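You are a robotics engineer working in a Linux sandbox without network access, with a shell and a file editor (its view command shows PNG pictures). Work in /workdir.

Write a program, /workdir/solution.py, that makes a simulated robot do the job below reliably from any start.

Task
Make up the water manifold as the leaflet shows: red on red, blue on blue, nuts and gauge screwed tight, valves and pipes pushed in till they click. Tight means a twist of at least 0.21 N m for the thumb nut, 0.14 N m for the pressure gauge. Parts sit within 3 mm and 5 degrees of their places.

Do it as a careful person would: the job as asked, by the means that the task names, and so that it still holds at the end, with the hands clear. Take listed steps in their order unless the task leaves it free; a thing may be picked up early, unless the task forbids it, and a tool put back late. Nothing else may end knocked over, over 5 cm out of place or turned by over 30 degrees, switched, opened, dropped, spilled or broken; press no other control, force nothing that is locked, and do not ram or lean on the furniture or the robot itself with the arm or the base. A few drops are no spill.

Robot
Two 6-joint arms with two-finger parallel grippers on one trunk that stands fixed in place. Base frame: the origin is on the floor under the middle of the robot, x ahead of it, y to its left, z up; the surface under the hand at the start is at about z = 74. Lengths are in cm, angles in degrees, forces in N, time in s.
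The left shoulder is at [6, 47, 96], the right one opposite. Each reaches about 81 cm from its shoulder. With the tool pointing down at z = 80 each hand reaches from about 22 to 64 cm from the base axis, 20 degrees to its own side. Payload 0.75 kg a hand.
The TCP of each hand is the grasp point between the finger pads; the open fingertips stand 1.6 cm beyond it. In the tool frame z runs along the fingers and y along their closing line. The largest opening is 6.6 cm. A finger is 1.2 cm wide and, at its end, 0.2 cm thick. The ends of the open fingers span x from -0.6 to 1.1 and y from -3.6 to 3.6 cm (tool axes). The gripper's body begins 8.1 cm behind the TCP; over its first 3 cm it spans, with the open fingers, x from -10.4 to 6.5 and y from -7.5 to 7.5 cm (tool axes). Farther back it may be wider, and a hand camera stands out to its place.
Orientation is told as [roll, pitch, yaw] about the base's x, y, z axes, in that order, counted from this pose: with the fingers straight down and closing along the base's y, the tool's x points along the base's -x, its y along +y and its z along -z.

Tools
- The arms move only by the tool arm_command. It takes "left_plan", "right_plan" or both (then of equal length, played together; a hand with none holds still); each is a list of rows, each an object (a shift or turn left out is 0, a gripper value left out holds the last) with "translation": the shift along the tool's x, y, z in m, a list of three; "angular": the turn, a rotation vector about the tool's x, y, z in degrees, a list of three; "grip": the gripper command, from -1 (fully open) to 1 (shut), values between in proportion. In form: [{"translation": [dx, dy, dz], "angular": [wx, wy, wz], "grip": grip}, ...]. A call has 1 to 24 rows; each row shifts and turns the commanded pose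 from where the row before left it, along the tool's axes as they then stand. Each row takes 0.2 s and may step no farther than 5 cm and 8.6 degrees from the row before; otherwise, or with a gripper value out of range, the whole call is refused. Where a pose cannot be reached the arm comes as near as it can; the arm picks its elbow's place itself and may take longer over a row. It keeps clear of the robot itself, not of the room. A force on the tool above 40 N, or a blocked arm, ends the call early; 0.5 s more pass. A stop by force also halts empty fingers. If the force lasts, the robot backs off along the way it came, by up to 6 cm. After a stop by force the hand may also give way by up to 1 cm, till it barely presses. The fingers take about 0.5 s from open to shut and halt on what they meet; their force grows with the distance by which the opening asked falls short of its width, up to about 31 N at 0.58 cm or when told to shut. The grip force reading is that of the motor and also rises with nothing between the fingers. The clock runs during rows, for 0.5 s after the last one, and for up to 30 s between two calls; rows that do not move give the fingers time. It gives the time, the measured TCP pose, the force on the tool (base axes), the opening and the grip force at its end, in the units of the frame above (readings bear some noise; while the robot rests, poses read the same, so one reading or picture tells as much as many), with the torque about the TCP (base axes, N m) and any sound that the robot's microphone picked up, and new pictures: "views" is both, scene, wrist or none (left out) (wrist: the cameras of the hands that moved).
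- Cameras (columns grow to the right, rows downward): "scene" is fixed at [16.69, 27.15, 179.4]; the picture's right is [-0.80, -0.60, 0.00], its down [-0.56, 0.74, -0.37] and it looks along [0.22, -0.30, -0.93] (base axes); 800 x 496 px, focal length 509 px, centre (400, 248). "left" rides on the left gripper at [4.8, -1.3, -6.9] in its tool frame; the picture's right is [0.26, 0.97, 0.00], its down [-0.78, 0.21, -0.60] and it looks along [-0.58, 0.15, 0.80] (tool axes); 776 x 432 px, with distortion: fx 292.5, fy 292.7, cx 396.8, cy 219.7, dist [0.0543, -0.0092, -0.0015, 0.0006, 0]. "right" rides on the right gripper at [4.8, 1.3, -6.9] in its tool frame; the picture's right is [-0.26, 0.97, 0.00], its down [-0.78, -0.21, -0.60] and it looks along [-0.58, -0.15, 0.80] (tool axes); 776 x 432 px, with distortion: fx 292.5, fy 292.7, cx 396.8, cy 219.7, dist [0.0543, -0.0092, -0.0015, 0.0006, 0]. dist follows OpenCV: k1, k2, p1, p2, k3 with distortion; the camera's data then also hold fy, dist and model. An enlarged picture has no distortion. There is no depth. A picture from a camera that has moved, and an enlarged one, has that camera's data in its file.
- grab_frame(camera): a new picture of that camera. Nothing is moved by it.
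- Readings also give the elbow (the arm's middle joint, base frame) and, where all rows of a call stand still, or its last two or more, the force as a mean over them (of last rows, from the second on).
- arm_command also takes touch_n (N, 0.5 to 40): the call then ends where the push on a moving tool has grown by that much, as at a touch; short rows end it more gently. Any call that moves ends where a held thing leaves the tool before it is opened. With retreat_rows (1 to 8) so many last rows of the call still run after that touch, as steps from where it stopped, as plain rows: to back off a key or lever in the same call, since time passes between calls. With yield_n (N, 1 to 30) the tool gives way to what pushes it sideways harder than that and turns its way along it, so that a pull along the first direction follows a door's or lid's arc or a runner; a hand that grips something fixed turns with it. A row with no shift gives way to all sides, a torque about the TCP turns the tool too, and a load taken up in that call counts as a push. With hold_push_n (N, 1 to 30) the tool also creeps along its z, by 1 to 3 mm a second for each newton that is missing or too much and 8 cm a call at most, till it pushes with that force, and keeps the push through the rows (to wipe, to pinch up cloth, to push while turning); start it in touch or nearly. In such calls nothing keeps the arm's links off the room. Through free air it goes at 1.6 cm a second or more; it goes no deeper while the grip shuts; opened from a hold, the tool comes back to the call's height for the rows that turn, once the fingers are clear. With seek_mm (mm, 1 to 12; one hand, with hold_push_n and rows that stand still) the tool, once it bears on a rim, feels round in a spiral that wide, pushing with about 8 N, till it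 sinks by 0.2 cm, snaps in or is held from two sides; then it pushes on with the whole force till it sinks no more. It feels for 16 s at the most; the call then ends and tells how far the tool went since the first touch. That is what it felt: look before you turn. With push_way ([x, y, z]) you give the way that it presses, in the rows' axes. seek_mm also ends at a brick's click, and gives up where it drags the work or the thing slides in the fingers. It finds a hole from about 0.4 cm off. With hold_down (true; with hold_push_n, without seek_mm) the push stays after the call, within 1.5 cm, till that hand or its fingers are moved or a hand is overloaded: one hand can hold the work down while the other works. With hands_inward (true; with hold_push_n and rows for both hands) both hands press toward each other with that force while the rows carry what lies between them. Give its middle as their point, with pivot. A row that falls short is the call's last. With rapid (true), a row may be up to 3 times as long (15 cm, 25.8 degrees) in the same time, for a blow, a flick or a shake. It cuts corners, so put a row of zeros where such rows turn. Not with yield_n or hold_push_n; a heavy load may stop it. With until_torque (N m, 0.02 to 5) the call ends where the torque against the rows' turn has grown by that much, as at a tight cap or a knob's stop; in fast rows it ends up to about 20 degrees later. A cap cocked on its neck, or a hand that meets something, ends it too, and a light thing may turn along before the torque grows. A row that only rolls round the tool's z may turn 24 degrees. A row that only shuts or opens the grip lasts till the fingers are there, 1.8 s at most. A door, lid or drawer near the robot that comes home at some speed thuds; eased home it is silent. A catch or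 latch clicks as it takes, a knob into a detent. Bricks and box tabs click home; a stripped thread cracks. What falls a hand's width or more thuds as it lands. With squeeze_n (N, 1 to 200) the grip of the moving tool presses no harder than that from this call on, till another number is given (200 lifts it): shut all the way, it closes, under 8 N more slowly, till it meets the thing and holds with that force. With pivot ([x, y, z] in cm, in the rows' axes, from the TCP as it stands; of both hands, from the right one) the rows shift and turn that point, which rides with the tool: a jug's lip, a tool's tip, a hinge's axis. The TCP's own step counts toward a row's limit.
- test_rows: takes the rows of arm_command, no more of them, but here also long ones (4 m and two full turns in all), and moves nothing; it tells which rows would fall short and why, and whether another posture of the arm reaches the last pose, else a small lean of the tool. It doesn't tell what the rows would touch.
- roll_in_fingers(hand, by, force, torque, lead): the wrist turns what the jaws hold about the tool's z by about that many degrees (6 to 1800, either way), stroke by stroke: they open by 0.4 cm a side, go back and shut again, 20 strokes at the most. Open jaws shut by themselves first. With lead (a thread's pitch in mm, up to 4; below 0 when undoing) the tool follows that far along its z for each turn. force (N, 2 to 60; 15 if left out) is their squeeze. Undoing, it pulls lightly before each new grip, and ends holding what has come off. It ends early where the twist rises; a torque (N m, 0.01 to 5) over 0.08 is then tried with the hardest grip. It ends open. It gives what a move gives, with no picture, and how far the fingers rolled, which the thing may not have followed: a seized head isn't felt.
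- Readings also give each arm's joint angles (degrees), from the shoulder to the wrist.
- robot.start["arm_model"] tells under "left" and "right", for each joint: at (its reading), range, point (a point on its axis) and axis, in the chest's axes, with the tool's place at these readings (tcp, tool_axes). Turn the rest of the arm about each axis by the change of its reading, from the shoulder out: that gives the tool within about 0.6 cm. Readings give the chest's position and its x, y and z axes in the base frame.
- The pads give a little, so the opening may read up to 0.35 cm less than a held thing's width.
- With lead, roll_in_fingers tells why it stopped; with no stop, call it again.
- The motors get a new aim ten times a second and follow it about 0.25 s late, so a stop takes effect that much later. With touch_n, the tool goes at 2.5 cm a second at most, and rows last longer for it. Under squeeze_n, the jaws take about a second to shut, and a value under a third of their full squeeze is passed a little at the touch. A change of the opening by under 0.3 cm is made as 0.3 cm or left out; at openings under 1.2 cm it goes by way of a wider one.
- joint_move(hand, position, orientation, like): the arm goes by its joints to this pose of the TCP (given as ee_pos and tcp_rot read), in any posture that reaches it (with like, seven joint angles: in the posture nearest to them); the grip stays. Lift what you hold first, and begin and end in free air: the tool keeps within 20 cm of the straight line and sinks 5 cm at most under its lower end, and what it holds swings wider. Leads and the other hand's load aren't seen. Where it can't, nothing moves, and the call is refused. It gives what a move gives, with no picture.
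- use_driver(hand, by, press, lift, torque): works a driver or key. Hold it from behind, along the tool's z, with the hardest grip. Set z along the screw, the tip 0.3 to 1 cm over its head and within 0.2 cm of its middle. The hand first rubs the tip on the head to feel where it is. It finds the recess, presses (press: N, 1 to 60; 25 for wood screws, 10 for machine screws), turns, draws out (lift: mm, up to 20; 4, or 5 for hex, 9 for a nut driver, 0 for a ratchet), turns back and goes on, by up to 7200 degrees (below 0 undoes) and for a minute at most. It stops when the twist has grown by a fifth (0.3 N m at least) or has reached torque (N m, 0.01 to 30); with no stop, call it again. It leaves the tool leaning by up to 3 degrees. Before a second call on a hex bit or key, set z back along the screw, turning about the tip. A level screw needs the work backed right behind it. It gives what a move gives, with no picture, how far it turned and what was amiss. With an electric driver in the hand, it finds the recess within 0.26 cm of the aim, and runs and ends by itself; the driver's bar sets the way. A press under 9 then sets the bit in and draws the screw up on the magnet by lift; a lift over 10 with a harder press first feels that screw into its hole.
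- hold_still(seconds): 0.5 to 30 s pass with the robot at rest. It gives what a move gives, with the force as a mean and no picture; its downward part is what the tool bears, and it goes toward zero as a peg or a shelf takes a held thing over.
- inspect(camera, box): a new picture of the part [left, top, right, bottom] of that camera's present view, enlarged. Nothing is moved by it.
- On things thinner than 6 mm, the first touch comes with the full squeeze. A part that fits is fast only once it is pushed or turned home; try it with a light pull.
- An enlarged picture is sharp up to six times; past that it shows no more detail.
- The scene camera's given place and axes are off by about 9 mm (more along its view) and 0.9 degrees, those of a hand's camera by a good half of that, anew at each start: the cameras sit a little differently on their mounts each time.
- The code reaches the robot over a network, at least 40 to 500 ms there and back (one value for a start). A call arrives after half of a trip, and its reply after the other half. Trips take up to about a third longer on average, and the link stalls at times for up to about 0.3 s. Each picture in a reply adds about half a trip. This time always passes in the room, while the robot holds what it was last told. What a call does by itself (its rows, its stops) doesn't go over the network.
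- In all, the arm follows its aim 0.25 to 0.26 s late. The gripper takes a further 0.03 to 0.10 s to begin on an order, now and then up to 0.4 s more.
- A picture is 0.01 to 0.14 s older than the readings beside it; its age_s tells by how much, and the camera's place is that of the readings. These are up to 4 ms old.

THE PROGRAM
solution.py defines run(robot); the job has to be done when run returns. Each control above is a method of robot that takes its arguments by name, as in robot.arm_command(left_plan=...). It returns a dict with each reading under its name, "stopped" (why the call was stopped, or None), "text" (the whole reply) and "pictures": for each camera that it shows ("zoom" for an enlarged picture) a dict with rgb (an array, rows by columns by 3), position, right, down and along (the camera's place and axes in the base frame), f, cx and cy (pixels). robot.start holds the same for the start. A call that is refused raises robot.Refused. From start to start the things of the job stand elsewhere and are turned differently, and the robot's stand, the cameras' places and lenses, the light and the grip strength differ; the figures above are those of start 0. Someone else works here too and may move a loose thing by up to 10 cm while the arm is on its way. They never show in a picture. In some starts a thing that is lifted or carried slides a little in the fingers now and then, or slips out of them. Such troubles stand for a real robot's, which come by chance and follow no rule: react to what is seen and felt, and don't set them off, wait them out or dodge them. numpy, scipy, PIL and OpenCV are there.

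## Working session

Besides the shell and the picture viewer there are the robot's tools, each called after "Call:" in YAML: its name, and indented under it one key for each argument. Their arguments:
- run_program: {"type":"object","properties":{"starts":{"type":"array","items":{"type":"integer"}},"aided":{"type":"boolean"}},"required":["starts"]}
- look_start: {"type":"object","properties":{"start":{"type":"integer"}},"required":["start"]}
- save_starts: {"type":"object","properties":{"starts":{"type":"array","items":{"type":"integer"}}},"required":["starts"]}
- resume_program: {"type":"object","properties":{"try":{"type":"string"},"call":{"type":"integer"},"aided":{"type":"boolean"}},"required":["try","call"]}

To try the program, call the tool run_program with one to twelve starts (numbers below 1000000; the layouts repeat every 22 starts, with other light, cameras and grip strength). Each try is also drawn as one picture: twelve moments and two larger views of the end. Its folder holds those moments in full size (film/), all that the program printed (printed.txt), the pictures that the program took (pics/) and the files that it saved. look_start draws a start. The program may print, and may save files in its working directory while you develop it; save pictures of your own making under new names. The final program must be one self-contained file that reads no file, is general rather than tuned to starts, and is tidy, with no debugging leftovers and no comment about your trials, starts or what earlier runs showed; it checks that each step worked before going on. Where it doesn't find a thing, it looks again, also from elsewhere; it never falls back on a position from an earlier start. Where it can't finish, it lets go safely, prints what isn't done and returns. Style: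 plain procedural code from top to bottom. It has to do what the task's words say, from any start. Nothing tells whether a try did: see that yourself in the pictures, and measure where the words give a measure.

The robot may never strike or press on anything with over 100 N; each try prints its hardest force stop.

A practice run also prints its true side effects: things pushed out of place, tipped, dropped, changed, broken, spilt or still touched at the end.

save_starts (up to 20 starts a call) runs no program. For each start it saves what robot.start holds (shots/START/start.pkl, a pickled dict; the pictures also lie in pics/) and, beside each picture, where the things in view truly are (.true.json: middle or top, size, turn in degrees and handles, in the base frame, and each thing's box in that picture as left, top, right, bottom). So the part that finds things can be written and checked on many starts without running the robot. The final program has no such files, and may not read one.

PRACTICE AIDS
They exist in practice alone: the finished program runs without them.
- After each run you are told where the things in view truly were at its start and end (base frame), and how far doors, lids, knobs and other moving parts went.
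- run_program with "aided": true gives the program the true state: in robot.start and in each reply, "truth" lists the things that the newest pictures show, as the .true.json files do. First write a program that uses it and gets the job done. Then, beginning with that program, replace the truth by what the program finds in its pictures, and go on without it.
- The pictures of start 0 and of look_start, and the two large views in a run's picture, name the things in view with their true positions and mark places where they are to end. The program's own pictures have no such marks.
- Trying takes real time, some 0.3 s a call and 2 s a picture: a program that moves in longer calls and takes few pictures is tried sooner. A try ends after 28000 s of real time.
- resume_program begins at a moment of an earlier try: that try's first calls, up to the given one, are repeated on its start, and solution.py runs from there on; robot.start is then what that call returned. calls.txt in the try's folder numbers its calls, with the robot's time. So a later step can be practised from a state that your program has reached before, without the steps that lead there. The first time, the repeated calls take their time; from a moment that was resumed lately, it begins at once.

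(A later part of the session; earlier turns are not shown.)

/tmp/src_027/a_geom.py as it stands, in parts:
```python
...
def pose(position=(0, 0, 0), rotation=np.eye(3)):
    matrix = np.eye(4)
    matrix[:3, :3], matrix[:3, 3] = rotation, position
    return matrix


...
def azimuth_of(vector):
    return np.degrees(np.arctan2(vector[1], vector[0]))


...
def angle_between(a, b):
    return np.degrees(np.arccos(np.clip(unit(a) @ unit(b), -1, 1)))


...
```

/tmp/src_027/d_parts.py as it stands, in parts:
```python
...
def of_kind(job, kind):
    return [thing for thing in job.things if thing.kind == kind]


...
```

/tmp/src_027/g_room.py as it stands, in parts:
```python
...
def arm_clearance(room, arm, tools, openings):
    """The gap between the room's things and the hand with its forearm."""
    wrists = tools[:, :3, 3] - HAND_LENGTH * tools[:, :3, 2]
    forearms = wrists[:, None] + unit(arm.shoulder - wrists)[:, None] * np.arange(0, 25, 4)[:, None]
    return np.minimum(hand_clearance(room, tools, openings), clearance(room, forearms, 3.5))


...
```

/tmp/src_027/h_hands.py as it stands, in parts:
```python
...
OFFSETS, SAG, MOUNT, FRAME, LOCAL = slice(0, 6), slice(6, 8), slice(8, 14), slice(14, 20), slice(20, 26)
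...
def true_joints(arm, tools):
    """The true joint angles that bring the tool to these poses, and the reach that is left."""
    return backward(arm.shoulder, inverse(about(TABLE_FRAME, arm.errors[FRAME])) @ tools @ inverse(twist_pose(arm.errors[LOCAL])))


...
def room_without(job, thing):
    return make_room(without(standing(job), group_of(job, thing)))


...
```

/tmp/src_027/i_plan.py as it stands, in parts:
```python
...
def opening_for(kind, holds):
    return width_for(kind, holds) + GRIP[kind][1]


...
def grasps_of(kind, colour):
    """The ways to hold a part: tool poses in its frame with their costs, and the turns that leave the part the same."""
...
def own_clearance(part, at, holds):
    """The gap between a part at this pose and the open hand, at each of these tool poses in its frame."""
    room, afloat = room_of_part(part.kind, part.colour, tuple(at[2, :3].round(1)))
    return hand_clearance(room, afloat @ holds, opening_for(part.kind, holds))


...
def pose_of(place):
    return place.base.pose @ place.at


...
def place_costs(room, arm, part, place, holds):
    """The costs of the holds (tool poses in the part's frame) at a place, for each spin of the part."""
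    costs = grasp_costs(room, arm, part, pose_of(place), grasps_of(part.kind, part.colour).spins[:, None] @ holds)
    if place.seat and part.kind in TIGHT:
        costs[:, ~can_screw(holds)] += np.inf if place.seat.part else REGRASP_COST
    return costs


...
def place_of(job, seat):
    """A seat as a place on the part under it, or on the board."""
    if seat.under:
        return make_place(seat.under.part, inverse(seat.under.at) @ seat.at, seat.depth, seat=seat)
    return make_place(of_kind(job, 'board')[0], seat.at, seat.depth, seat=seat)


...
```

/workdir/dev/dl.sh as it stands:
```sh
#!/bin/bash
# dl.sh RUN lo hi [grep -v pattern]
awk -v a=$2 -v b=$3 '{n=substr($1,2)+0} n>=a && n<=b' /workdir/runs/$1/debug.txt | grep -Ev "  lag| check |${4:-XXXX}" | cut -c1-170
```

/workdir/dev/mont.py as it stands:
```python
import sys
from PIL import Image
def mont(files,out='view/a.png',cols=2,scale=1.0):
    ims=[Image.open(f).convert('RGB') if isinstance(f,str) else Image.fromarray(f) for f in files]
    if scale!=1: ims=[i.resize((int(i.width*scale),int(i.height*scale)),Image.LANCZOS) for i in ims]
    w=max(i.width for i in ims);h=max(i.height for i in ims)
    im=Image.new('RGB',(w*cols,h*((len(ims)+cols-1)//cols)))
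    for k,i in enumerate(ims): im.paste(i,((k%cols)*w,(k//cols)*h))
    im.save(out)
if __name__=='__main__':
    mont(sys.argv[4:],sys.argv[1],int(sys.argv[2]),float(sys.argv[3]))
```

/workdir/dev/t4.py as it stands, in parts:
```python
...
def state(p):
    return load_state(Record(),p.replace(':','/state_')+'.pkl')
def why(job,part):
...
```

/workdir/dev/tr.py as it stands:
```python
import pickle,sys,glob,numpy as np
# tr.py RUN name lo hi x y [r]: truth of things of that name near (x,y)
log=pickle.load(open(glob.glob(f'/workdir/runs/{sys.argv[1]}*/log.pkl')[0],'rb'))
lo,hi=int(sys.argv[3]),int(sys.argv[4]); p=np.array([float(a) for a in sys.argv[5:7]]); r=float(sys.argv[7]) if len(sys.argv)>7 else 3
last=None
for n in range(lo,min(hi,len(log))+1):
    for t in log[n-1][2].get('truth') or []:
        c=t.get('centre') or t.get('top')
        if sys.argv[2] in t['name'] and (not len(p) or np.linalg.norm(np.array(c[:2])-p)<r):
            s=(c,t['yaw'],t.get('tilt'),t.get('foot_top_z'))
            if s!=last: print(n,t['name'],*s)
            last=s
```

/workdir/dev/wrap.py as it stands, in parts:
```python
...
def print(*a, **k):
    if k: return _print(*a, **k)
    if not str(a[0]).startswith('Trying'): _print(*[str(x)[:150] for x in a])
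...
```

```bash
cd /workdir; for s in 47 53; do echo == $s; grep -E "SETBACK|route|slide|survey|rested" runs/027_start$s/debug.txt | cut -c1-160 | tail -40 | head -28; done
cat > /tmp/q1.py <<'E'
exec(open('/workdir/dev/t4.py').read())
for s in ['027_start47:535','027_start53:792','027_start53:486']:
    job=state(s)
    g=of_kind(job,'gauge')[0]
    print(s,g.base.kind,g.depth,g.seat is not None,g.lost)
    why(job,g)
    seat=[x for x in job.seats if x.kind=='gauge'][0]
    pl=place_of(job,seat); print('seat',pose_of(pl)[:3,3])
    room=room_without(job,g); gr=grasps_of('gauge',None)
    for arm in job.arms: print(arm.name,place_costs(room,arm,g,pl,gr.tools).min(0).round(1))
    print(angle_between(gr.tools[:,:3,2],-Z).round() if 0 else np.degrees(np.arccos(-gr.tools[:,2,2])).round())
E
python3 /tmp/q1.py
```

```text
== 47
#12 6s == survey; lost []
#31 78s == slide? [47.3  16.04] -91.44 here 493.35 ('left', 1, 147, array([32.04, 13.28]), -95)
#31 78s == route blue valve left 56.16 [33.82 -2.78 75.44] lean 16.05
#56 148s == rested blue valve [ 0.22 -0.72 -0.05  0.73  1.15  2.12]
#56 148s == route blue valve left 9.56 [47.   23.15 77.27] lean 39.47
#79 189s == rested blue valve [ 0.06 -0.04  0.04 -0.22 -0.14 -0.84]
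#79 189s == slide? [47.3  16.04] -91.44 here 493.31 ('left', 1, 147, array([32.04, 13.28]), -95)
#96 217s == slide? [40.55 16.06] -65.87 here 495.61 ('left', 2, 139, array([32.04, 13.28]), -95)
#113 242s == slide? [33.68 16.25] -92.60 here 188.64 ('left', 1, 127, array([32.04, 13.28]), -95)
#128 266s == slide? [32.74 14.01] -93.71 here 111.42 None
#143 278s == survey; lost []
#143 278s == route blue header right 7.91 [ 43.17 -24.87  76.4 ] lean 35.53
#180 341s == route red header left 0.29 [44.52 56.56 76.4 ] lean 0.00
#211 402s == route bar right 5.61 [ 51.44 -13.77  76.4 ] lean 21.14
#244 464s == route bar left 2.63 [51.32 44.49 76.4 ] lean 0.00
#259 498s == SETBACK the bar slipped out of the fingers
#274 509s == survey; lost []
#274 509s == route bar left 2.57 [51.73 43.42 76.41] lean 10.00
#302 565s == route nut right 15.37 [ 57.54 -16.6   76.4 ] lean 20.00
#369 684s == rested nut [ 0.26 -0.05  0.74 -0.   -0.   -0.  ]
#369 684s == route nut left 1.31 [32.65  1.06 82.04] lean 0.00
#447 877s == route nut left 0.58 [57.87 46.53 76.4 ] lean 0.00
#535 1077s == SETBACK no way to carry the gauge was found
#549 1090s == survey; lost []
#549 1090s == SETBACK no way to carry the gauge was found
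#559 1090s == survey; lost []
#559 1090s == SETBACK no way to carry the gauge was found
#569 1090s == survey; lost []
== 53
#59 170s == route blue valve right 14.17 [35.24 -6.96 75.34] lean 30.85
#93 242s == rested blue valve [ 0.17 -0.04  0.14  0.36 -0.84  0.26]
#93 242s == slide? [47.23  4.43] -88.78 here 482.54 ('left', 0, 69, array([33.48,  5.46]), -100)
#112 284s == slide? [40.93  6.8 ] -71.33 here 208.92 ('right', 2, 57, array([33.48,  5.46]), -100)
#135 330s == slide? [35.98  5.75] -91.98 here 57.97 None
#150 345s == survey; lost []
#150 345s == route blue header right 1.97 [ 43.55 -34.57  76.4 ] lean 31.47
#194 428s == route red header left 0.29 [47.03 48.01 76.4 ] lean 0.00
#227 494s == route bar right 2.14 [ 51.2  -23.03  76.4 ] lean 10.00
#246 537s == SETBACK the bar slipped out of the fingers
#261 549s == survey; lost []
#261 549s == route bar right 2.59 [ 51.5  -23.11  76.41] lean 10.00
#276 587s == SETBACK the fingers missed the bar
#291 600s == survey; lost []
#291 600s == route bar right 2.22 [ 52.16 -10.77  76.41] lean 20.00
#296 625s == SETBACK the bar is not where it was
#311 640s == survey; lost []
#311 640s == route bar left 3.01 [54.36 36.33 76.4 ] lean 20.00
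#345 715s == route bar right 1.70 [ 52.15 -10.77  76.41] lean 20.00
#394 808s == route nut right 3.04 [ 57.46 -25.53  76.4 ] lean 0.00
#486 1036s == route nut left 2.69 [60.67 38.71 76.4 ] lean 0.00
#606 1350s == route gauge right 25.83 [ 66.49 -25.27  74.  ] lean 49.58
#663 1458s == SETBACK the board is not where it was
#687 1490s == survey; lost []
#687 1490s == route gauge right 23.52 [ 54.73 -34.25  75.92] lean 49.70
#775 1655s == SETBACK the gauge is not where it was
#792 1674s == survey; lost []
#792 1674s == SETBACK no way to carry the gauge was found
027_start47:535 table 0.0 False False
gauge [ 68.42 -12.23  74.  ] axis [-0.    0.01  1.  ] y [ 0.    1.   -0.01]
  left dist 86.0 az -43 axis az 124 n 936 reachable 0 clear 106 both 0 best left of clear -13.3
  right dist 71.5 az 29 axis az 124 n 936 reachable 0 clear 107 both 0 best left of clear 3.8
seat [38.79 22.47 80.35]
left [ inf 15.2 14.3 14.3 14.2 14.1 14.1 14.2  0.1 14.2 14.2 14.6 15.5 17.2 19.6 24.8 35.7  0.1  0.1  inf  inf  inf  inf 14.5 22.8 75.9  inf  inf  inf  inf  inf  inf  inf 14.5 22.6  inf  inf  inf  inf]
right [inf inf inf inf inf inf inf inf inf inf inf inf inf inf inf inf inf inf inf inf inf inf inf inf inf inf inf inf inf inf inf inf inf inf inf inf inf inf inf]
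[ 90.  75.  60.  50.  40.  30.  20.  10.   0.  10.  20.  30.  40.  50.  60.  75.  90.   3.   3. 150. 130. 110.  90.  70.  70.  90. 110. 130. 150. 150. 130. 110.  90.  70.  70.  90. 110. 130. 150.]
027_start53:792 board 0.0 False False
gauge [35.54 15.94 78.28] axis [-0.13 -0.99  0.06] y [-0.01  0.06  1.  ]
  left dist 44.2 az -49 axis az -97 n 936 reachable 204 clear 0 both 0 best left of clear -99.0
  right dist 67.5 az 64 axis az -97 n 936 reachable 81 clear 0 both 0 best left of clear -99.0
seat [42.43 14.26 80.31]
left [ inf  inf 15.2 14.5 14.2 14.1 14.1 14.2  0.1 14.2 14.2 14.6 15.5 17.2 19.9 25.4  inf  0.1  0.1  inf  inf  inf  inf 17.  23.5  inf  inf  inf  inf  inf  inf  inf  inf 17.2 23.3  inf  inf  inf  inf]
right [ inf  inf  inf 25.6  inf  inf  inf  inf  inf  inf  inf  inf  inf 27.4 23.1 33.9  inf  inf  inf  inf  inf  inf  inf  inf 25.2  inf  inf  inf  inf  inf  inf  inf  inf  inf 24.9  inf  inf  inf  inf]
[ 90.  75.  60.  50.  40.  30.  20.  10.   0.  10.  20.  30.  40.  50.  60.  75.  90.   3.   3. 150. 130. 110.  90.  70.  70.  90. 110. 130. 150. 150. 130. 110.  90.  70.  70.  90. 110. 130. 150.]
027_start53:486 table 0.0 False False
gauge [ 66.49 -25.27  74.  ] axis [-0.01  0.02  1.  ] y [ 0.    1.   -0.02]
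  left dist 94.2 az -50 axis az 111 n 936 reachable 0 clear 291 both 0 best left of clear -18.4
  right dist 64.3 az 20 axis az 111 n 936 reachable 81 clear 295 both 32 best left of clear 10.8
    cost 0.3 lean 40.0 pad [0.  0.  3.2] left 7.9
    cost 0.4 lean 40.0 pad [0.  0.  3.2] left 7.3
    cost 0.7 lean 41.0 pad [0.  0.  3.2] left 6.0
    cost 0.8 lean 40.0 pad [0.  0.  3.2] left 8.7
seat [41.71 13.61 80.31]
left [ inf  inf 14.5 14.3 14.2 14.1 14.1 14.2  0.1 14.2 14.2 14.6 15.5 17.2 19.7 24.8  inf  0.1  0.1  inf  inf  inf  inf 15.7 23.   inf  inf  inf  inf  inf  inf  inf  inf 14.7 22.9  inf  inf  inf  inf]
right [ inf  inf  inf 16.3 27.2  inf  inf  inf  inf  inf  inf  inf  inf 18.4 29.2 27.8  inf  inf  inf  inf  inf  inf  inf  inf 23.7  inf  inf  inf  inf  inf  inf  inf  inf  inf 23.5  inf  inf  inf  inf]
[ 90.  75.  60.  50.  40.  30.  20.  10.   0.  10.  20.  30.  40.  50.  60.  75.  90.   3.   3. 150. 130. 110.  90.  70.  70.  90. 110. 130. 150. 150. 130. 110.  90.  70.  70.  90. 110. 130. 150.]
```

```bash
cd /workdir; grep -E "gauge" runs/027_start47/debug.txt | head -12 | cut -c1-170; python3 dev/tr.py 027_start47 gauge 1 700; grep -E "gauge" runs/027_start53/debug.txt | head -8 | cut -c1-170; python3 dev/tr.py 027_start53 gauge 1 900 | head -30; ls runs/027_start47 | grep -v "^v\|state" ; ls runs/027_start47/pics | head -20
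```

```text
#12 6s check gauge -36.31 23.87 0.00
#12 6s trial gauge True None 16.21 24.61 1.00 [ 68.41 -12.23  74.  ] [0. 0. 1.]
#143 278s check gauge 16.75 24.58 1.00
#274 509s check gauge 17.21 24.62 1.00
#535 1077s == SETBACK no way to carry the gauge was found
#549 1090s check gauge 17.56 24.58 1.00
#549 1090s == SETBACK no way to carry the gauge was found
#559 1090s check gauge 17.76 24.54 1.00
#559 1090s == SETBACK no way to carry the gauge was found
#569 1090s check gauge 17.82 24.49 1.00
#569 1090s == SETBACK no way to carry the gauge was found
#579 1090s check gauge 17.83 24.51 1.00
#12 7s check gauge -34.28 22.35 0.00
#12 7s trial gauge True None 18.04 23.26 1.00 [ 66.48 -25.23  74.  ] [ 0. -0.  1.]
#150 345s check gauge 17.68 23.40 1.00
#261 549s check gauge 18.41 23.45 1.00
#291 600s check gauge 18.11 23.53 1.00
#311 640s check gauge 17.90 23.54 1.00
#606 1350s == route gauge right 25.83 [ 66.49 -25.27  74.  ] lean 49.58
#612 1373s   focus gauge 130 0.39 [ 0.13 -0.03 -0.    0.78 -0.08 -0.  ]
calls.txt
cases.pkl
debug.txt
film
film.png
log.pkl
pics
printed.txt
solution.py
000_left.json
000_left.png
000_right.json
000_right.png
000_scene.json
000_scene.png
004_scene.json
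004_scene.png
005_zoom.json
005_zoom.png
006_zoom.json
006_zoom.png
007_zoom.json
007_zoom.png
008_zoom.json
008_zoom.png
009_zoom.json
009_zoom.png
010_zoom.json
010_zoom.png
```

```bash
cd /workdir; python3 dev/mont.py view/a.png 2 1.0 runs/027_start47/pics/004_scene.png runs/027_start53/pics/004_scene.png
```

```text
(no output)
```

View /workdir/view/a.png

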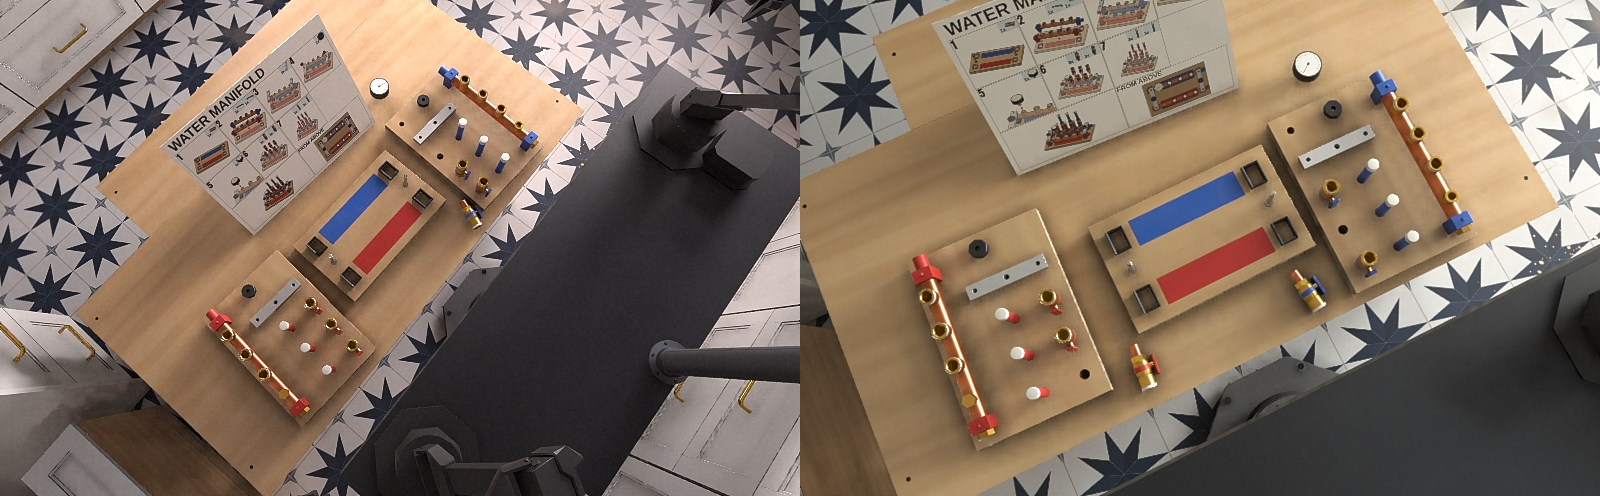

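```bash
cd /workdir; for d in runs/02[2-7]_start*; do grep -E "^#1[0-9] .* trial .* True" $d/debug.txt | grep -Ev "board|tray|leaflet" | awk -v d=${d#runs/} '{$1="";$2="";print d,$0}' | cut -c1-150; done | awk '!s[substr($1,5) $3 $4 int($10/3)]++' | grep -v "valve\|pipe" | head -40
```

```text
022_start25   trial gauge True None 18.04 23.67 1.00 [ 69.09 -12.95 74. ] [-0. -0. 1.]
022_start26   trial gauge True None 16.18 23.46 1.00 [ 66.48 -13.84 74. ] [-0. -0. 1.]
022_start28   trial gauge True None 19.50 24.72 1.00 [ 70.83 -21.09 74. ] [ 0. -0. 1.]
022_start29   trial gauge True None 14.50 23.90 1.00 [ 66.8 -32.22 74. ] [-0. -0. 1.]
022_start32   trial gauge True None 19.20 25.96 1.00 [ 68.01 -36.53 74. ] [ 0. -0. 1.]
025_start34   trial gauge True None 17.63 24.13 1.00 [ 69.05 -26.23 74. ] [0. 0. 1.]
025_start36   trial gauge True None 19.83 24.59 1.00 [ 67.13 -26.73 74. ] [-0. 0. 1.]
025_start38   trial gauge True None 20.06 25.12 1.00 [ 67.94 -29.41 74. ] [0. 0. 1.]
025_start40   trial gauge True None 18.98 24.84 1.00 [ 75. -30.56 74. ] [-0. 0. 1.]
025_start44   trial gauge True None 16.78 24.51 1.00 [ 66.39 -35.95 74. ] [0. 0. 1.]
025_start50   trial gauge True None 13.37 23.02 1.00 [ 69.37 -20.22 74. ] [-0. 0. 1.]
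027_start47   trial gauge True None 16.21 24.61 1.00 [ 68.41 -12.23 74. ] [0. 0. 1.]
027_start51   trial gauge True None 20.52 25.96 1.00 [ 68.02 -33.36 74. ] [0. 0. 1.]
027_start53   trial gauge True None 18.04 23.26 1.00 [ 66.48 -25.23 74. ] [ 0. -0. 1.]
```

```bash
cd /workdir; bash dev/dl.sh 027_start53 606 790 "settle|focus|look " | cut -c1-150 | head -90
```

```text
#606 1350s == put nut True [ 0.05  0.04  0.22  0.06 -0.04 -0.  ]
#606 1350s == route gauge right 25.83 [ 66.49 -25.27  74.  ] lean 49.58
#620 1385s gripped 4.89 [-0.06 -0.13 -0.03 -0.1   0.56 -0.41]
#622 1388s held 141 0.70 [-0.   -0.12 -0.19  1.98 -2.28  1.34]
#624 1395s held 146 0.75 [ 0.11 -0.07 -0.02  0.04  1.02  0.1 ]
#624 1395s aim 1.50
#626 1398s held 120 0.83 [ 0.   -0.02 -0.02 -0.15 -0.07 -0.01]
#626 1398s aim 0.13
#627 1400s held 122 0.87 [ 0.   -0.    0.01 -0.08  0.16  0.01]
#627 1400s aim 0.37
#632 1408s held 138 0.81 [-0.02 -0.01  0.03  0.29  6.06  0.67]
#632 1408s aim 0.47
#637 1415s held 113 0.86 [ 0.24  0.    0.04 -0.48 -1.3   0.32]
#637 1415s aim 0.39
#640 1419s held 136 0.79 [-0.03 -0.02 -0.01 -0.46 -1.06 -0.08]
#640 1419s aim 0.14
#645 1427s lower to 0.00 at 1.02 [ 0.25  0.31  1.01  0.85 -0.97  0.24] [0.16 1.83 0.91 0.45 0.01 0.15]
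#646 1428s held 136 0.82 [ 0.01  0.   -0.01  0.06  0.05  0.08]
#646 1428s sunk -0.12 tilt 0.81
#647 1434s wiggle to 0.00 at 0.61 [ 0.07  0.26  0.61  0.22 -0.72  0.26] [0.08 1.55 0.2  0.51 0.06 0.13]
#648 1435s held 132 0.82 [-0.   -0.01 -0.03 -0.31  9.47 -0.37]
#648 1435s sunk 0.13 tilt 9.46
#651 1440s held 156 0.65 [-0.13 -0.03 -0.02 -0.64  1.47 -0.54]
#651 1440s aim 0.32
#657 1449s held 152 0.75 [0.17 0.02 0.03 0.81 5.13 1.07]
#657 1449s aim 0.34
#663 1458s == SETBACK the board is not where it was
#671 1476s lower to -0.50 at 0.30 [ 0.16  0.1   0.8   1.22  0.65 -0.44] [-0.07  2.23 -0.18  0.15 -0.4  -2.08]
#687 1490s == survey; lost []
#687 1490s == route gauge right 23.52 [ 54.73 -34.25  75.92] lean 49.70
#707 1536s gripped 4.84 [ 0.08  0.    0.14  0.15 -0.04 -0.19]
#709 1538s held 213 0.98 [ 0.06 -0.2  -0.06 -0.94 -0.35  0.46]
#712 1548s held 208 0.97 [ 0.01 -0.   -0.02 -0.07 -0.51 -0.14]
#712 1548s aim 1.60
#715 1552s held 214 0.98 [ 0.    0.   -0.   -0.02 -0.12 -0.04]
#715 1552s aim 0.22
#717 1555s held 211 0.97 [-0.    0.    0.   -0.05  0.09 -0.06]
#717 1555s aim 0.38
#722 1562s held 211 0.98 [-0.05  0.01  0.01  0.16 -0.09  0.05]
#722 1562s aim 0.13
#727 1570s lower to 0.00 at 0.81 [ 0.    0.04  0.81  0.42 -0.34 -0.02] [ 0.15  2.32 -0.9   0.44 -0.38  0.04]
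#728 1571s held 215 0.97 [-0.06 -0.01  0.08 -0.09 -2.64 -0.04]
#728 1571s sunk 0.07 tilt 2.71
#729 1576s wiggle to 0.00 at 0.69 [-0.01  0.08  0.69  0.12 -0.78  0.26] [ 0.19  1.98 -0.38  1.34  0.42 -0.92]
#730 1577s held 209 0.98 [ 0.01  0.   -0.01  0.02 -1.28  0.04]
#730 1577s sunk 0.10 tilt 1.60
#732 1582s pull rose 1.57
#734 1585s held 217 0.97 [ 0.    0.    0.    0.05 -0.46  0.07]
#734 1585s aim 0.47
#737 1590s held 216 0.97 [0.   0.   0.   0.02 0.02 0.  ]
#737 1590s aim 0.12
#739 1593s lower to 0.00 at 0.94 [ 0.16  0.07  0.93  0.55 -0.22 -0.17] [ 0.26  2.13  0.52  0.96 -0.44 -1.19]
#740 1594s held 216 0.96 [ 0.02 -0.    0.02 -0.04 -2.82  0.03]
#740 1594s sunk -0.15 tilt 2.79
#741 1600s wiggle to 0.00 at 0.58 [-0.07 -0.11  0.58 -0.12 -0.35 -0.43] [ 0.11  2.22 -0.94  1.47  0.43 -1.68]
#742 1601s held 224 0.96 [  0.29   0.    -0.16  -1.   -10.13   1.  ]
#742 1601s sunk -0.18 tilt 10.56
#744 1605s held 227 0.96 [ 0.    0.   -0.    0.08 -0.18  0.21]
#744 1605s aim 0.66
#749 1612s held 223 0.96 [-0.    0.    0.    0.03  0.02  0.04]
#749 1612s aim 0.65
#754 1619s held 225 0.96 [ 0.    0.   -0.    0.02 -0.02  0.02]
#754 1619s aim 0.54
#759 1626s held 224 0.95 [-0.   -0.    0.01 -0.01  0.08  0.02]
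#759 1626s aim 0.66
#764 1634s lower to 0.00 at 1.07 [-0.39  0.61  1.06  1.52  1.2  -0.51] [-0.83  2.04 -0.14 -1.22  0.55 -1.27]
#765 1635s held 224 0.93 [ 0.    0.   -0.    0.   -0.02 -0.05]
#765 1635s sunk -0.28 tilt 1.65
#766 1640s wiggle to 0.00 at 0.97 [-0.23  0.47  0.95  1.39  0.47 -0.3 ] [-0.21  1.97 -0.28 -1.66 -0.57  0.47]
#767 1641s held 219 0.95 [ 0.01 -0.01  0.01 -0.06 -1.39  0.06]
#767 1641s sunk -0.16 tilt 1.17
#769 1646s pull rose 0.04
#775 1655s == SETBACK the gauge is not where it was
```

```bash
cd /workdir; cat src/b_arm_model.py | head -52; cat > /tmp/q1.py <<'E'
exec(open('/workdir/dev/t4.py').read())
job=state('027_start47:535')
part=of_kind(job,'gauge')[0]
room,g=room_without(job,part),grasps_of(part.kind,part.colour)
holds=(g.spins[:,None]@g.tools).reshape(-1,4,4); tools=part.pose@holds
arm=job.arms[1]; print(arm.shoulder, arm.errors[:8], arm.errors[FRAME])
j,left=true_joints(arm,tools); j2,left2=true_joints(arm,pose(Z*4)@tools)
gaps=arm_clearance(room,arm,tools,opening_for(part.kind,holds)); own=own_clearance(part,part.pose,holds)
ok=(left>1.5)
for i in np.flatnonzero(ok)[np.argsort(-gaps[ok])][:14]:
    print('lean',angle_between(tools[i][:3,2],-Z).round(),'az',azimuth_of(tools[i][:3,2]).round(),'left',left[i].round(1),left2[i].round(1),'j',j[i].round(),'gap',gaps[i].round(2),own[i].round(2))
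print(of_kind(job,'leaflet')[0].pose, of_kind(job,'leaflet')[0].shape.low, of_kind(job,'leaflet')[0].shape.high)
E
python3 /tmp/q1.py
```

```text
# ---------------------------------------------------------------- the arm's geometry

TOOL_DOWN = np.diag([-1.0, 1.0, -1.0])
JOINT_LOW, JOINT_HIGH = np.array([-175, -104, 2, -175, -105, -175]), np.array([175, 70, 178, 175, 126, 175])
UPPER_ARM, UPPER_BEND, FOREARM, HAND_LENGTH = 30.6, 11.3, 30.0, 20.0


def tool_rotation(azimuth, lean=0.0):
    """The tool pointing down, its camera behind it as seen along the azimuth, and its tip leaning that way."""
    return turn(Z * azimuth) @ turn(Y * -lean) @ TOOL_DOWN


def forward(shoulder, joints):
    """The tool's pose at these joint angles, and a point and the direction of each joint's axis."""
    frame, points, axes = pose(shoulder), [], []
    bends = joints + np.array([0, UPPER_BEND, -UPPER_BEND, 0, 0, 0])
    for axis, angle, length in zip((Z, Y, Y, Z, Y, Z), bends, (0, UPPER_ARM, FOREARM, 0, HAND_LENGTH, 0)):
        points.append(frame[:3, 3])
        axes.append(frame[:3, :3] @ axis)
        frame = frame @ pose(rotation=turn(axis * angle)) @ pose(Z * length)
    return frame, np.array(points), np.array(axes)


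def jacobian(shoulder, joints):
    """The tool's shift and turn, in the base's axes, for one degree of each joint."""
    tool, points, axes = forward(shoulder, joints)
    return np.r_[np.radians(np.cross(axes, tool[:3, 3] - points)).T, axes.T]


def backward(shoulder, tools):
    """Joint angles (elbow up, wrist not flipped) for one tool pose or many, and the reach that is left."""
    wrist = tools[..., :3, 3] - HAND_LENGTH * tools[..., :3, 2] - shoulder
    away = norm(wrist, axis=-1)
    waist = np.arctan2(wrist[..., 1], wrist[..., 0])
    elbow = np.arccos(np.clip((away ** 2 - UPPER_ARM ** 2 - FOREARM ** 2) / (2 * UPPER_ARM * FOREARM), -1, 1))
    upper = np.arccos(wrist[..., 2] / away) - np.arctan2(FOREARM * np.sin(elbow), UPPER_ARM + FOREARM * np.cos(elbow))
    forearm = Rotation.from_euler('ZY', np.stack([waist, upper + elbow], -1).reshape(-1, 2)).inv().as_matrix()
    rest = forearm.reshape(*waist.shape, 3, 3) @ tools[..., :3, :3]
    angles = np.stack([waist, upper, elbow, np.arctan2(rest[..., 1, 2], rest[..., 0, 2]),
                       np.arccos(np.clip(rest[..., 2, 2], -1, 1)), np.arctan2(rest[..., 2, 1], -rest[..., 2, 0])], -1)
    return np.degrees(angles) - np.array([0, UPPER_BEND, -UPPER_BEND, 0, 0, 0]), UPPER_ARM + FOREARM - away


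def base_twist(start, end):
    """The shift and turn from one pose to another, in the base's axes."""
    return np.r_[end[:3, 3] - start[:3, 3], turn_vector(end[:3, :3] @ start[:3, :3].T)]


def twisted(matrix, twist):
    return pose(matrix[:3, 3] + twist[:3], turn(twist[3:]) @ matrix[:3, :3])


[  6. -47.  96.] [ 0.8   0.06  0.04 -0.95  0.12  5.16 -0.07 -0.34] [-1.01  0.31  0.34 -0.41 -0.2  -0.04]
lean 50.0 az 30.0 left 3.8 4.1 j [28. 64. 52.  7. 13. -8.] gap 2.62 0.65
lean 50.0 az 45.0 left 3.0 3.3 j [ 24.  67.  48.  43.  24. -55.] gap 2.62 0.75
lean 40.0 az 29.0 left 1.8 1.9 j [ 28.  68.  39.   2.  32. 177.] gap 2.62 0.65
lean 50.0 az 15.0 left 3.3 3.6 j [ 32.  66.  49. -40.  21.  49.] gap 2.46 0.65
lean 60.0 az 60.0 left 2.2 2.7 j [ 19.  72.  42.  72.  37. -91.] gap 0.32 0.65
lean 70.0 az 15.0 left 5.9 6.7 j [  33.   66.   62. -135.   25.  144.] gap -0.8 0.65
lean 75.0 az 15.0 left 5.8 6.7 j [  34.   68.   62. -142.   30.  151.] gap -0.8 0.65
lean 60.0 az 15.0 left 4.9 5.4 j [ 33.  65.  58. -95.  15. 104.] gap -0.8 0.62
lean 70.0 az 30.0 left 6.9 7.7 j [  28.   64.   67.  175.   21. -176.] gap -0.8 0.58
lean 60.0 az 45.0 left 4.6 5.1 j [  23.   66.   56.   90.   19. -101.] gap -0.8 0.75
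lean 75.0 az 45.0 left 5.5 6.3 j [  22.   69.   60.  135.   31. -145.] gap -0.8 0.75
lean 70.0 az 45.0 left 5.5 6.3 j [  23.   67.   61.  126.   26. -137.] gap -0.8 0.75
lean 75.0 az 30.0 left 6.6 7.4 j [  28.   67.   65.  176.   27. -177.] gap -0.8 0.75
lean 70.0 az 30.0 left 6.6 7.4 j [  28.   65.   65.  174.   21. -175.] gap -0.8 0.65
[[ 1.    0.08  0.   65.84]
 [-0.08  1.    0.   15.29]
 [-0.   -0.    1.   74.  ]
 [ 0.    0.    0.    1.  ]] [  0. -21.   0.] [19. 21. 26.]
```

```bash
cd /workdir; cat dev/ins.py | head -50; grep -E "^#7(4[4-9]|5[0-9]) " runs/027_start53/debug.txt | grep -E "lag|settle" | head -14 | cut -c1-190
```

```text
exec(open('/workdir/dev/lib2.py').read())
import re,collections
rows=[]
for d in sorted(sum([glob.glob(f'runs/{p}*') for p in sys.argv[1:]],[])):
    L=open(d+'/debug.txt').read().split('\n'); seq=[]
    states={int(f.split('_')[-1][:-4]):f for f in glob.glob(d+'/state_*.pkl')}
    for l in L:
        m=re.match(r'#(\d+) \S+ (lower|wiggle) to (\S+) at (\S+) \[(.*?)\]',l)
        if '== route' in l: seq=[]
        if m and float(m[3])>-0.4:
            seq.append((m[2][0],float(m[4])-float(m[3]),np.array(m[5].split(),float)))
        m=re.match(r'#(\d+) ',l)
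        if m and int(m[1]) in states and seq:
            job=pickle.load(open(states.pop(int(m[1])),'rb'))
            for a in job.arms:
                if a.held:
                    cam=apply(inverse(a.hold),a.mount[:3,3])-Z*a.held.shape.high[2]
                    rows.append((a.held.kind,d[5:],int(m[1]),angle_between(cam,Z),angle_between(a.hold[:3,2],-Z),''.join(s[0] for s in seq),seq[0][2][:2],a.held.pose[2,3]>79))
                    seq=[]
for kind in ('valve','pipe','nut','gauge','bar','header'):
    R=[r for r in rows if r[0]==kind]
    print(kind,len(R))
    for lo,hi in ((0,15),(15,25),(25,35),(35,50),(50,180)):
        print('  view',lo,hi,dict(collections.Counter(r[5] for r in R if lo<=r[3]<hi)))
for r in rows:
    if len(r[5])>2: print(*map(fmt,r))
#745 1607s   lag r [ 53.  54.  70. 131.  20.  49.] [-1.  1. -1.  1.  1. -1.] [-1.07  1.87 -1.06  5.91  0.15 -7.58] [-0.76  0.33 -0.45  5.35 -0.7  -4.02] gauge
#745 1607s   settle 0.41 [-0.22 -0.02 -0.19  0.35  2.74 -1.11]
#746 1608s   lag r [ 53.  54.  70. 132.  20.  48.] [-1.  1. -1.  1.  1. -1.] [-1.25  1.87 -1.23  5.2   0.34 -7.82] [-0.76  0.4  -0.57  5.49 -0.52 -5.06] gauge
#746 1608s   settle 0.40 [-0.2   0.03 -0.19  0.52  2.65 -1.26]
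#747 1610s   lag r [ 53.  54.  69. 132.  20.  48.] [-1.  0. -1. -1.  1. -1.] [-1.46  0.69 -1.23  4.3   0.19 -7.67] [-0.87  0.41 -0.63  5.33 -0.4  -5.66] gauge
#747 1610s   settle 0.50 [-0.32  0.17 -0.05  0.71  2.15 -0.85]
#748 1611s   lag r [ 53.  54.  69. 131.  20.  48.] [-1.  0. -1. -1.  1. -1.] [-1.66  0.55 -1.15  5.68  0.19 -8.69] [-0.98  0.41 -0.65  4.99 -0.36 -5.99] gauge
#748 1611s   settle 0.70 [-0.55  0.27 -0.1   0.18  1.53 -0.01]
#750 1614s   lag r [ 53.  54.  69. 130.  20.  49.] [-1. -1.  0.  1. -1. -1.] [-1.76 -0.57 -0.43  6.84 -0.36 -9.52] [-1.09  0.41 -0.65  5.22 -0.34 -6.39] gauge
#750 1614s   settle 0.66 [-0.52  0.25 -0.2  -0.1   1.43  0.01]
#751 1616s   lag r [ 53.  54.  69. 131.  20.  48.] [-1. -1.  1.  1.  1. -1.] [-1.86 -0.46 -0.13  6.56  0.46 -9.33] [-1.17  0.41 -0.65  5.46 -0.34 -6.79] gauge
#751 1616s   settle 0.62 [-0.49  0.24 -0.18  0.    1.4  -0.16]
#752 1617s   lag r [ 53.  54.  69. 132.  20.  48.] [-1. -1.  1.  1.  1. -1.] [-1.83 -0.4  -0.35  5.66  0.19 -9.03] [-1.25  0.41 -0.65  5.58 -0.27 -7.07] gauge
#752 1617s   settle 0.53 [-0.37  0.21 -0.07  0.51  1.64 -0.39]
```

```bash
cd /workdir; awk '{n=substr($1,2)+0} n>=606 && n<=742' runs/027_start53/debug.txt | grep -E "  lag r" | cut -c1-125 | awk 'NR%2==1' | head -44; python3 - <<'E'
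import pickle
log=pickle.load(open('/workdir/runs/027_start53/log.pkl','rb'))
for n in (623,711,747): print(n,log[n-1][0],{k:v for k,v in log[n-1][2].items() if k not in('truth','text','pictures') and not k.startswith(('left','chest'))})
E
```

```text
#610 1370s   lag r [ 10.  48.  74.  71.  31. -86.] [ 1.  1.  1.  1. -1. -1.] [-0.73 -0.93  2.49  0.33 -2.27 -1.11] [-0.94 -2.
#615 1377s   lag r [  9.  50.  74.  72.  29. -86.] [ 1.  1.  1.  1. -1. -1.] [-0.67 -0.73  2.36  0.77 -2.23 -1.65] [-0.89 -2.
#619 1384s   lag r [  9.  54.  74.  82.  27. -97.] [-1.  1.  1.  1. -1. -1.] [-1.09 -0.65  2.28  1.64 -1.91 -2.54] [-0.88 -2.
#623 1394s   lag r [57. 48. 60.  4. 26.  5.] [ 1.  1. -1. -1. -1.  1.] [-0.42  1.68 -1.83 -2.75  0.13  2.85] [-0.89 -2.14  1.
#628 1402s   lag r [58. 54. 56. -1. 23.  8.] [ 1.  1.  1. -1. -1.  1.] [-0.59  1.36 -0.5  -2.19 -0.16  2.43] [-0.62 -0.18 -0.
#630 1405s   lag r [57. 54. 57. -0. 23.  7.] [ 0.  1.  1. -1. -1.  1.] [-0.48  1.37 -0.77 -3.25  0.09  3.34] [-0.61 -0.05 -0.
#633 1410s   lag r [58. 52. 63. -8. 12. 15.] [ 1. -1.  1. -1. -1.  1.] [-0.44 -1.54 -0.6  -5.33  0.28  5.35] [-0.61 -0.08 -0.
#635 1412s   lag r [57. 52. 64. -8. 12. 15.] [ 1.  0. -1. -1.  1.  1.] [-0.34  0.15 -1.81 -6.54  0.85  6.81] [-0.62 -0.07 -1.
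#638 1417s   lag r [ 58.  52.  62. -10.  15.  16.] [ 1.  1. -1.  1.  1.  1.] [-0.42  1.82 -2.3  -4.41  1.31  4.59] [-0.63 -0.
#641 1421s   lag r [ 58.  52.  61. -13.  17.  19.] [ 1.  1. -1. -1.  1.  1.] [-0.48  1.84 -2.53 -2.45  1.42  2.73] [-0.63  0.
#643 1424s   lag r [ 58.  52.  61. -10.  17.  17.] [-0. -1.  1.  1. -1.  1.] [-0.58 -1.05 -1.36 -4.41  0.52  4.76] [-0.64  0.
#649 1437s   lag r [ 58.  51.  67. -84.   6.  91.] [ 1. -1.  1. -1.  0.  1.] [ -0.36  -1.27  -0.09 -14.7    1.18  14.55] [-0.
#653 1444s   lag r [  59.   52.   69. -113.   10.  122.] [-1.  1.  1.  1.  1.  1.] [-0.82  1.53 -0.62 -3.04  2.15  3.26] [-0.
#655 1446s   lag r [  59.   52.   68. -110.    9.  119.] [ 1. -1.  1. -1.  1.  1.] [-0.36 -1.5  -0.21 -5.86  2.55  6.01] [-0.
#659 1452s   lag r [  59.   52.   73. -146.   16.  156.] [ 1.  1.  1.  1.  1. -1.] [-0.48  1.86 -0.65  1.78  2.18 -1.5 ] [-0.
#661 1455s   lag r [  59.   52.   72. -144.   15.  154.] [-0. -1. -0.  1.  0. -1.] [-0.61 -1.43 -0.6   1.36  2.49 -1.23] [-0.
#667 1471s   lag r [  -8.   43.  103.  100.   65. -142.] [-0.  1. -1.  1.  1. -1.] [-1.17  0.06  2.16  2.47 -0.04 -4.22] [-0.
#669 1473s   lag r [  -9.   44.  105.  102.   63. -147.] [-1.  1.  0.  1. -1. -1.] [-1.52  0.59  2.12  2.23 -0.2  -3.86] [-1.
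#675 1482s   lag r [  -9.   39.  106.  100.   63. -141.] [-0. -1.  1. -1. -1.  1.] [-1.28 -2.23  3.04  2.15 -0.2  -4.07] [-1.
#689 1511s   lag r [ -6.  31. 105.  77.  48.  62.] [ 1.  1.  1.  1. -1. -1.] [-0.71  0.08  2.59  3.28 -2.19 -3.71] [-2.52 -2.
#693 1516s   lag r [ -4.  33. 106.  82.  46.  58.] [ 1.  1. -1.  1.  1. -1.] [-1.02  0.03  1.94  3.57 -1.15 -4.35] [-1.34 -1.
#695 1519s   lag r [ -4.  32. 105.  83.  46.  57.] [ 1. -1.  1.  1.  1. -1.] [-1.   -2.43  2.74  3.34 -1.08 -4.37] [-1.32 -1.
#698 1523s   lag r [ -4.  33. 105.  83.  47.  57.] [ 1.  1. -1. -1.  1.  1.] [-0.96 -0.02  2.3   3.49 -1.05 -4.47] [-1.24 -1.
#700 1526s   lag r [ -4.  33. 106.  84.  47.  56.] [ 1. -1.  1.  0.  1. -1.] [-0.94 -1.86  2.63  3.01 -1.23 -4.1 ] [-1.22 -1.
#703 1530s   lag r [ -4.  37. 105.  86.  45.  52.] [ 1.  0.  0. -0. -1. -1.] [-0.8  -1.03  2.52  4.06 -1.42 -4.82] [-1.2  -1.
#705 1533s   lag r [ -4.  37. 105.  86.  45.  52.] [ 0.  1. -1.  1.  1. -1.] [-1.1  -0.26  2.3   4.08 -0.67 -5.11] [-1.17 -1.
#708 1537s   lag r [ -4.  35. 105.  84.  46.  55.] [-0. -1.  1. -1.  1.  1.] [-1.22 -2.56  3.03  3.53 -0.85 -4.53] [-1.17 -1.
#713 1550s   lag r [ 54.  52.  61.  39.  22. 139.] [ 1.  1. -1.  1. -1.  1.] [-0.51  1.19 -0.23 -0.45 -2.58  0.63] [-0.69 -0.
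#716 1554s   lag r [ 54.  52.  60.  39.  23. 140.] [ 1. -1.  1.  1. -1.  1.] [-0.38 -1.83  0.78 -0.47 -3.34  0.82] [-0.71 -0.
#719 1559s   lag r [ 54.  53.  60.  39.  21. 139.] [ 0. -1.  1.  1. -1.  1.] [-0.44 -2.4   0.94  0.03 -3.05  0.68] [-0.65 -0.
#721 1561s   lag r [ 54.  52.  60.  40.  21. 139.] [ 0.  1. -1.  1.  0.  1.] [-0.58  1.31 -0.24 -0.73 -2.08  1.09] [-0.65 -0.
#724 1565s   lag r [ 54.  53.  61.  40.  21. 139.] [ 0.  0. -1. -1.  1.  1.] [-0.5  -0.18 -0.94 -1.62 -2.    1.46] [-0.65 -0.
#726 1568s   lag r [ 54.  53.  61.  40.  21. 138.] [ 0.  0. -1. -1.  1.  1.] [-0.44  0.41 -1.1  -2.21 -1.91  2.47] [-0.65 -0.
#735 1587s   lag r [ 53.  53.  63.  56.  17. 123.] [ 1. -1.  1.  1. -1. -1.] [-0.45 -1.7   0.2   1.85 -2.3  -1.85] [-0.65 -0.
#738 1592s   lag r [ 53.  53.  62.  56.  17. 123.] [ 1. -1.  1.  1. -1. -1.] [-0.39 -1.81  0.5   2.03 -2.7  -1.8 ] [-0.65 -0.
623 arm_command {'stopped': None, 'time_s': 1394.3, 'right_ee_pos': [43.31, 11.63, 88.66], 'right_tcp_rot': [9.7, -45.9, 45.8], 'right_force': [-10.2, -16.6, 0.9], 'right_ft_torque': [-0.17, 0.18, 0.02], 'right_gripper_width': 4.89, 'right_grasp_force': 28.0, 'right_joint angles': [57.1, 48.4, 0.0, 59.3, 3.4, 25.7, 4.7], 'right_elbow': [20.3, -24.78, 111.52], "right joints allow a turn about the tool's z of": [170.0, -180.0]}
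711 arm_command {'stopped': None, 'time_s': 1546.7, 'right_ee_pos': [43.75, 10.97, 88.24], 'right_tcp_rot': [-10.0, 49.0, -119.4], 'right_force': [-0.9, -3.0, 4.3], 'right_ft_torque': [-0.29, 0.27, 0.25], 'right_gripper_width': 4.84, 'right_grasp_force': 27.9, 'right_joint angles': [52.3, 48.8, 0.0, 60.9, 37.3, 27.5, 140.3], 'right_elbow': [22.2, -26.01, 111.31], "right joints allow a turn about the tool's z of": [30.0, -310.0]}
747 arm_command {'stopped': None, 'time_s': 1609.8, 'right_ee_pos': [44.84, 12.7, 85.47], 'right_tcp_rot': [-19.7, 69.8, -132.3], 'right_force': [-9.6, -7.1, 2.8], 'right_ft_torque': [-0.38, 0.58, -1.27], 'right_gripper_width': 4.84, 'right_grasp_force': 27.8, 'right_joint angles': [52.8, 54.5, 0.0, 69.2, 132.5, 20.4, 47.5], 'right_elbow': [22.79, -24.81, 108.6], "right joints allow a turn about the tool's z of": [130.0, -220.0]}
```

```bash
cd /workdir; ls runs/027_start53/v07[6-7]* ; python3 dev/mont.py view/a.png 2 1.0 runs/027_start53/v0727*.jpg runs/027_start53/v0728h.jpg runs/027_start53/v0765h.jpg  runs/027_start53/v0775*.jpg $(ls runs/027_start53/pics/*scene.png | tail -1) 2>&1 | tail -1
```

```text
runs/027_start53/v0765.jpg
runs/027_start53/v0767.jpg
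runs/027_start53/v0774.jpg
runs/027_start53/v0775.jpg
FileNotFoundError: [Errno 2] No such file or directory: 'runs/027_start53/v0727*.jpg'
```

```bash
cd /workdir; python3 dev/mont.py view/a.png 2 1.0 runs/027_start53/v0728.jpg runs/027_start53/v0765.jpg  runs/027_start53/v0775.jpg $(ls runs/027_start53/pics/*scene.png | tail -1) 2>&1 | tail -1
```

```text
(no output)
```

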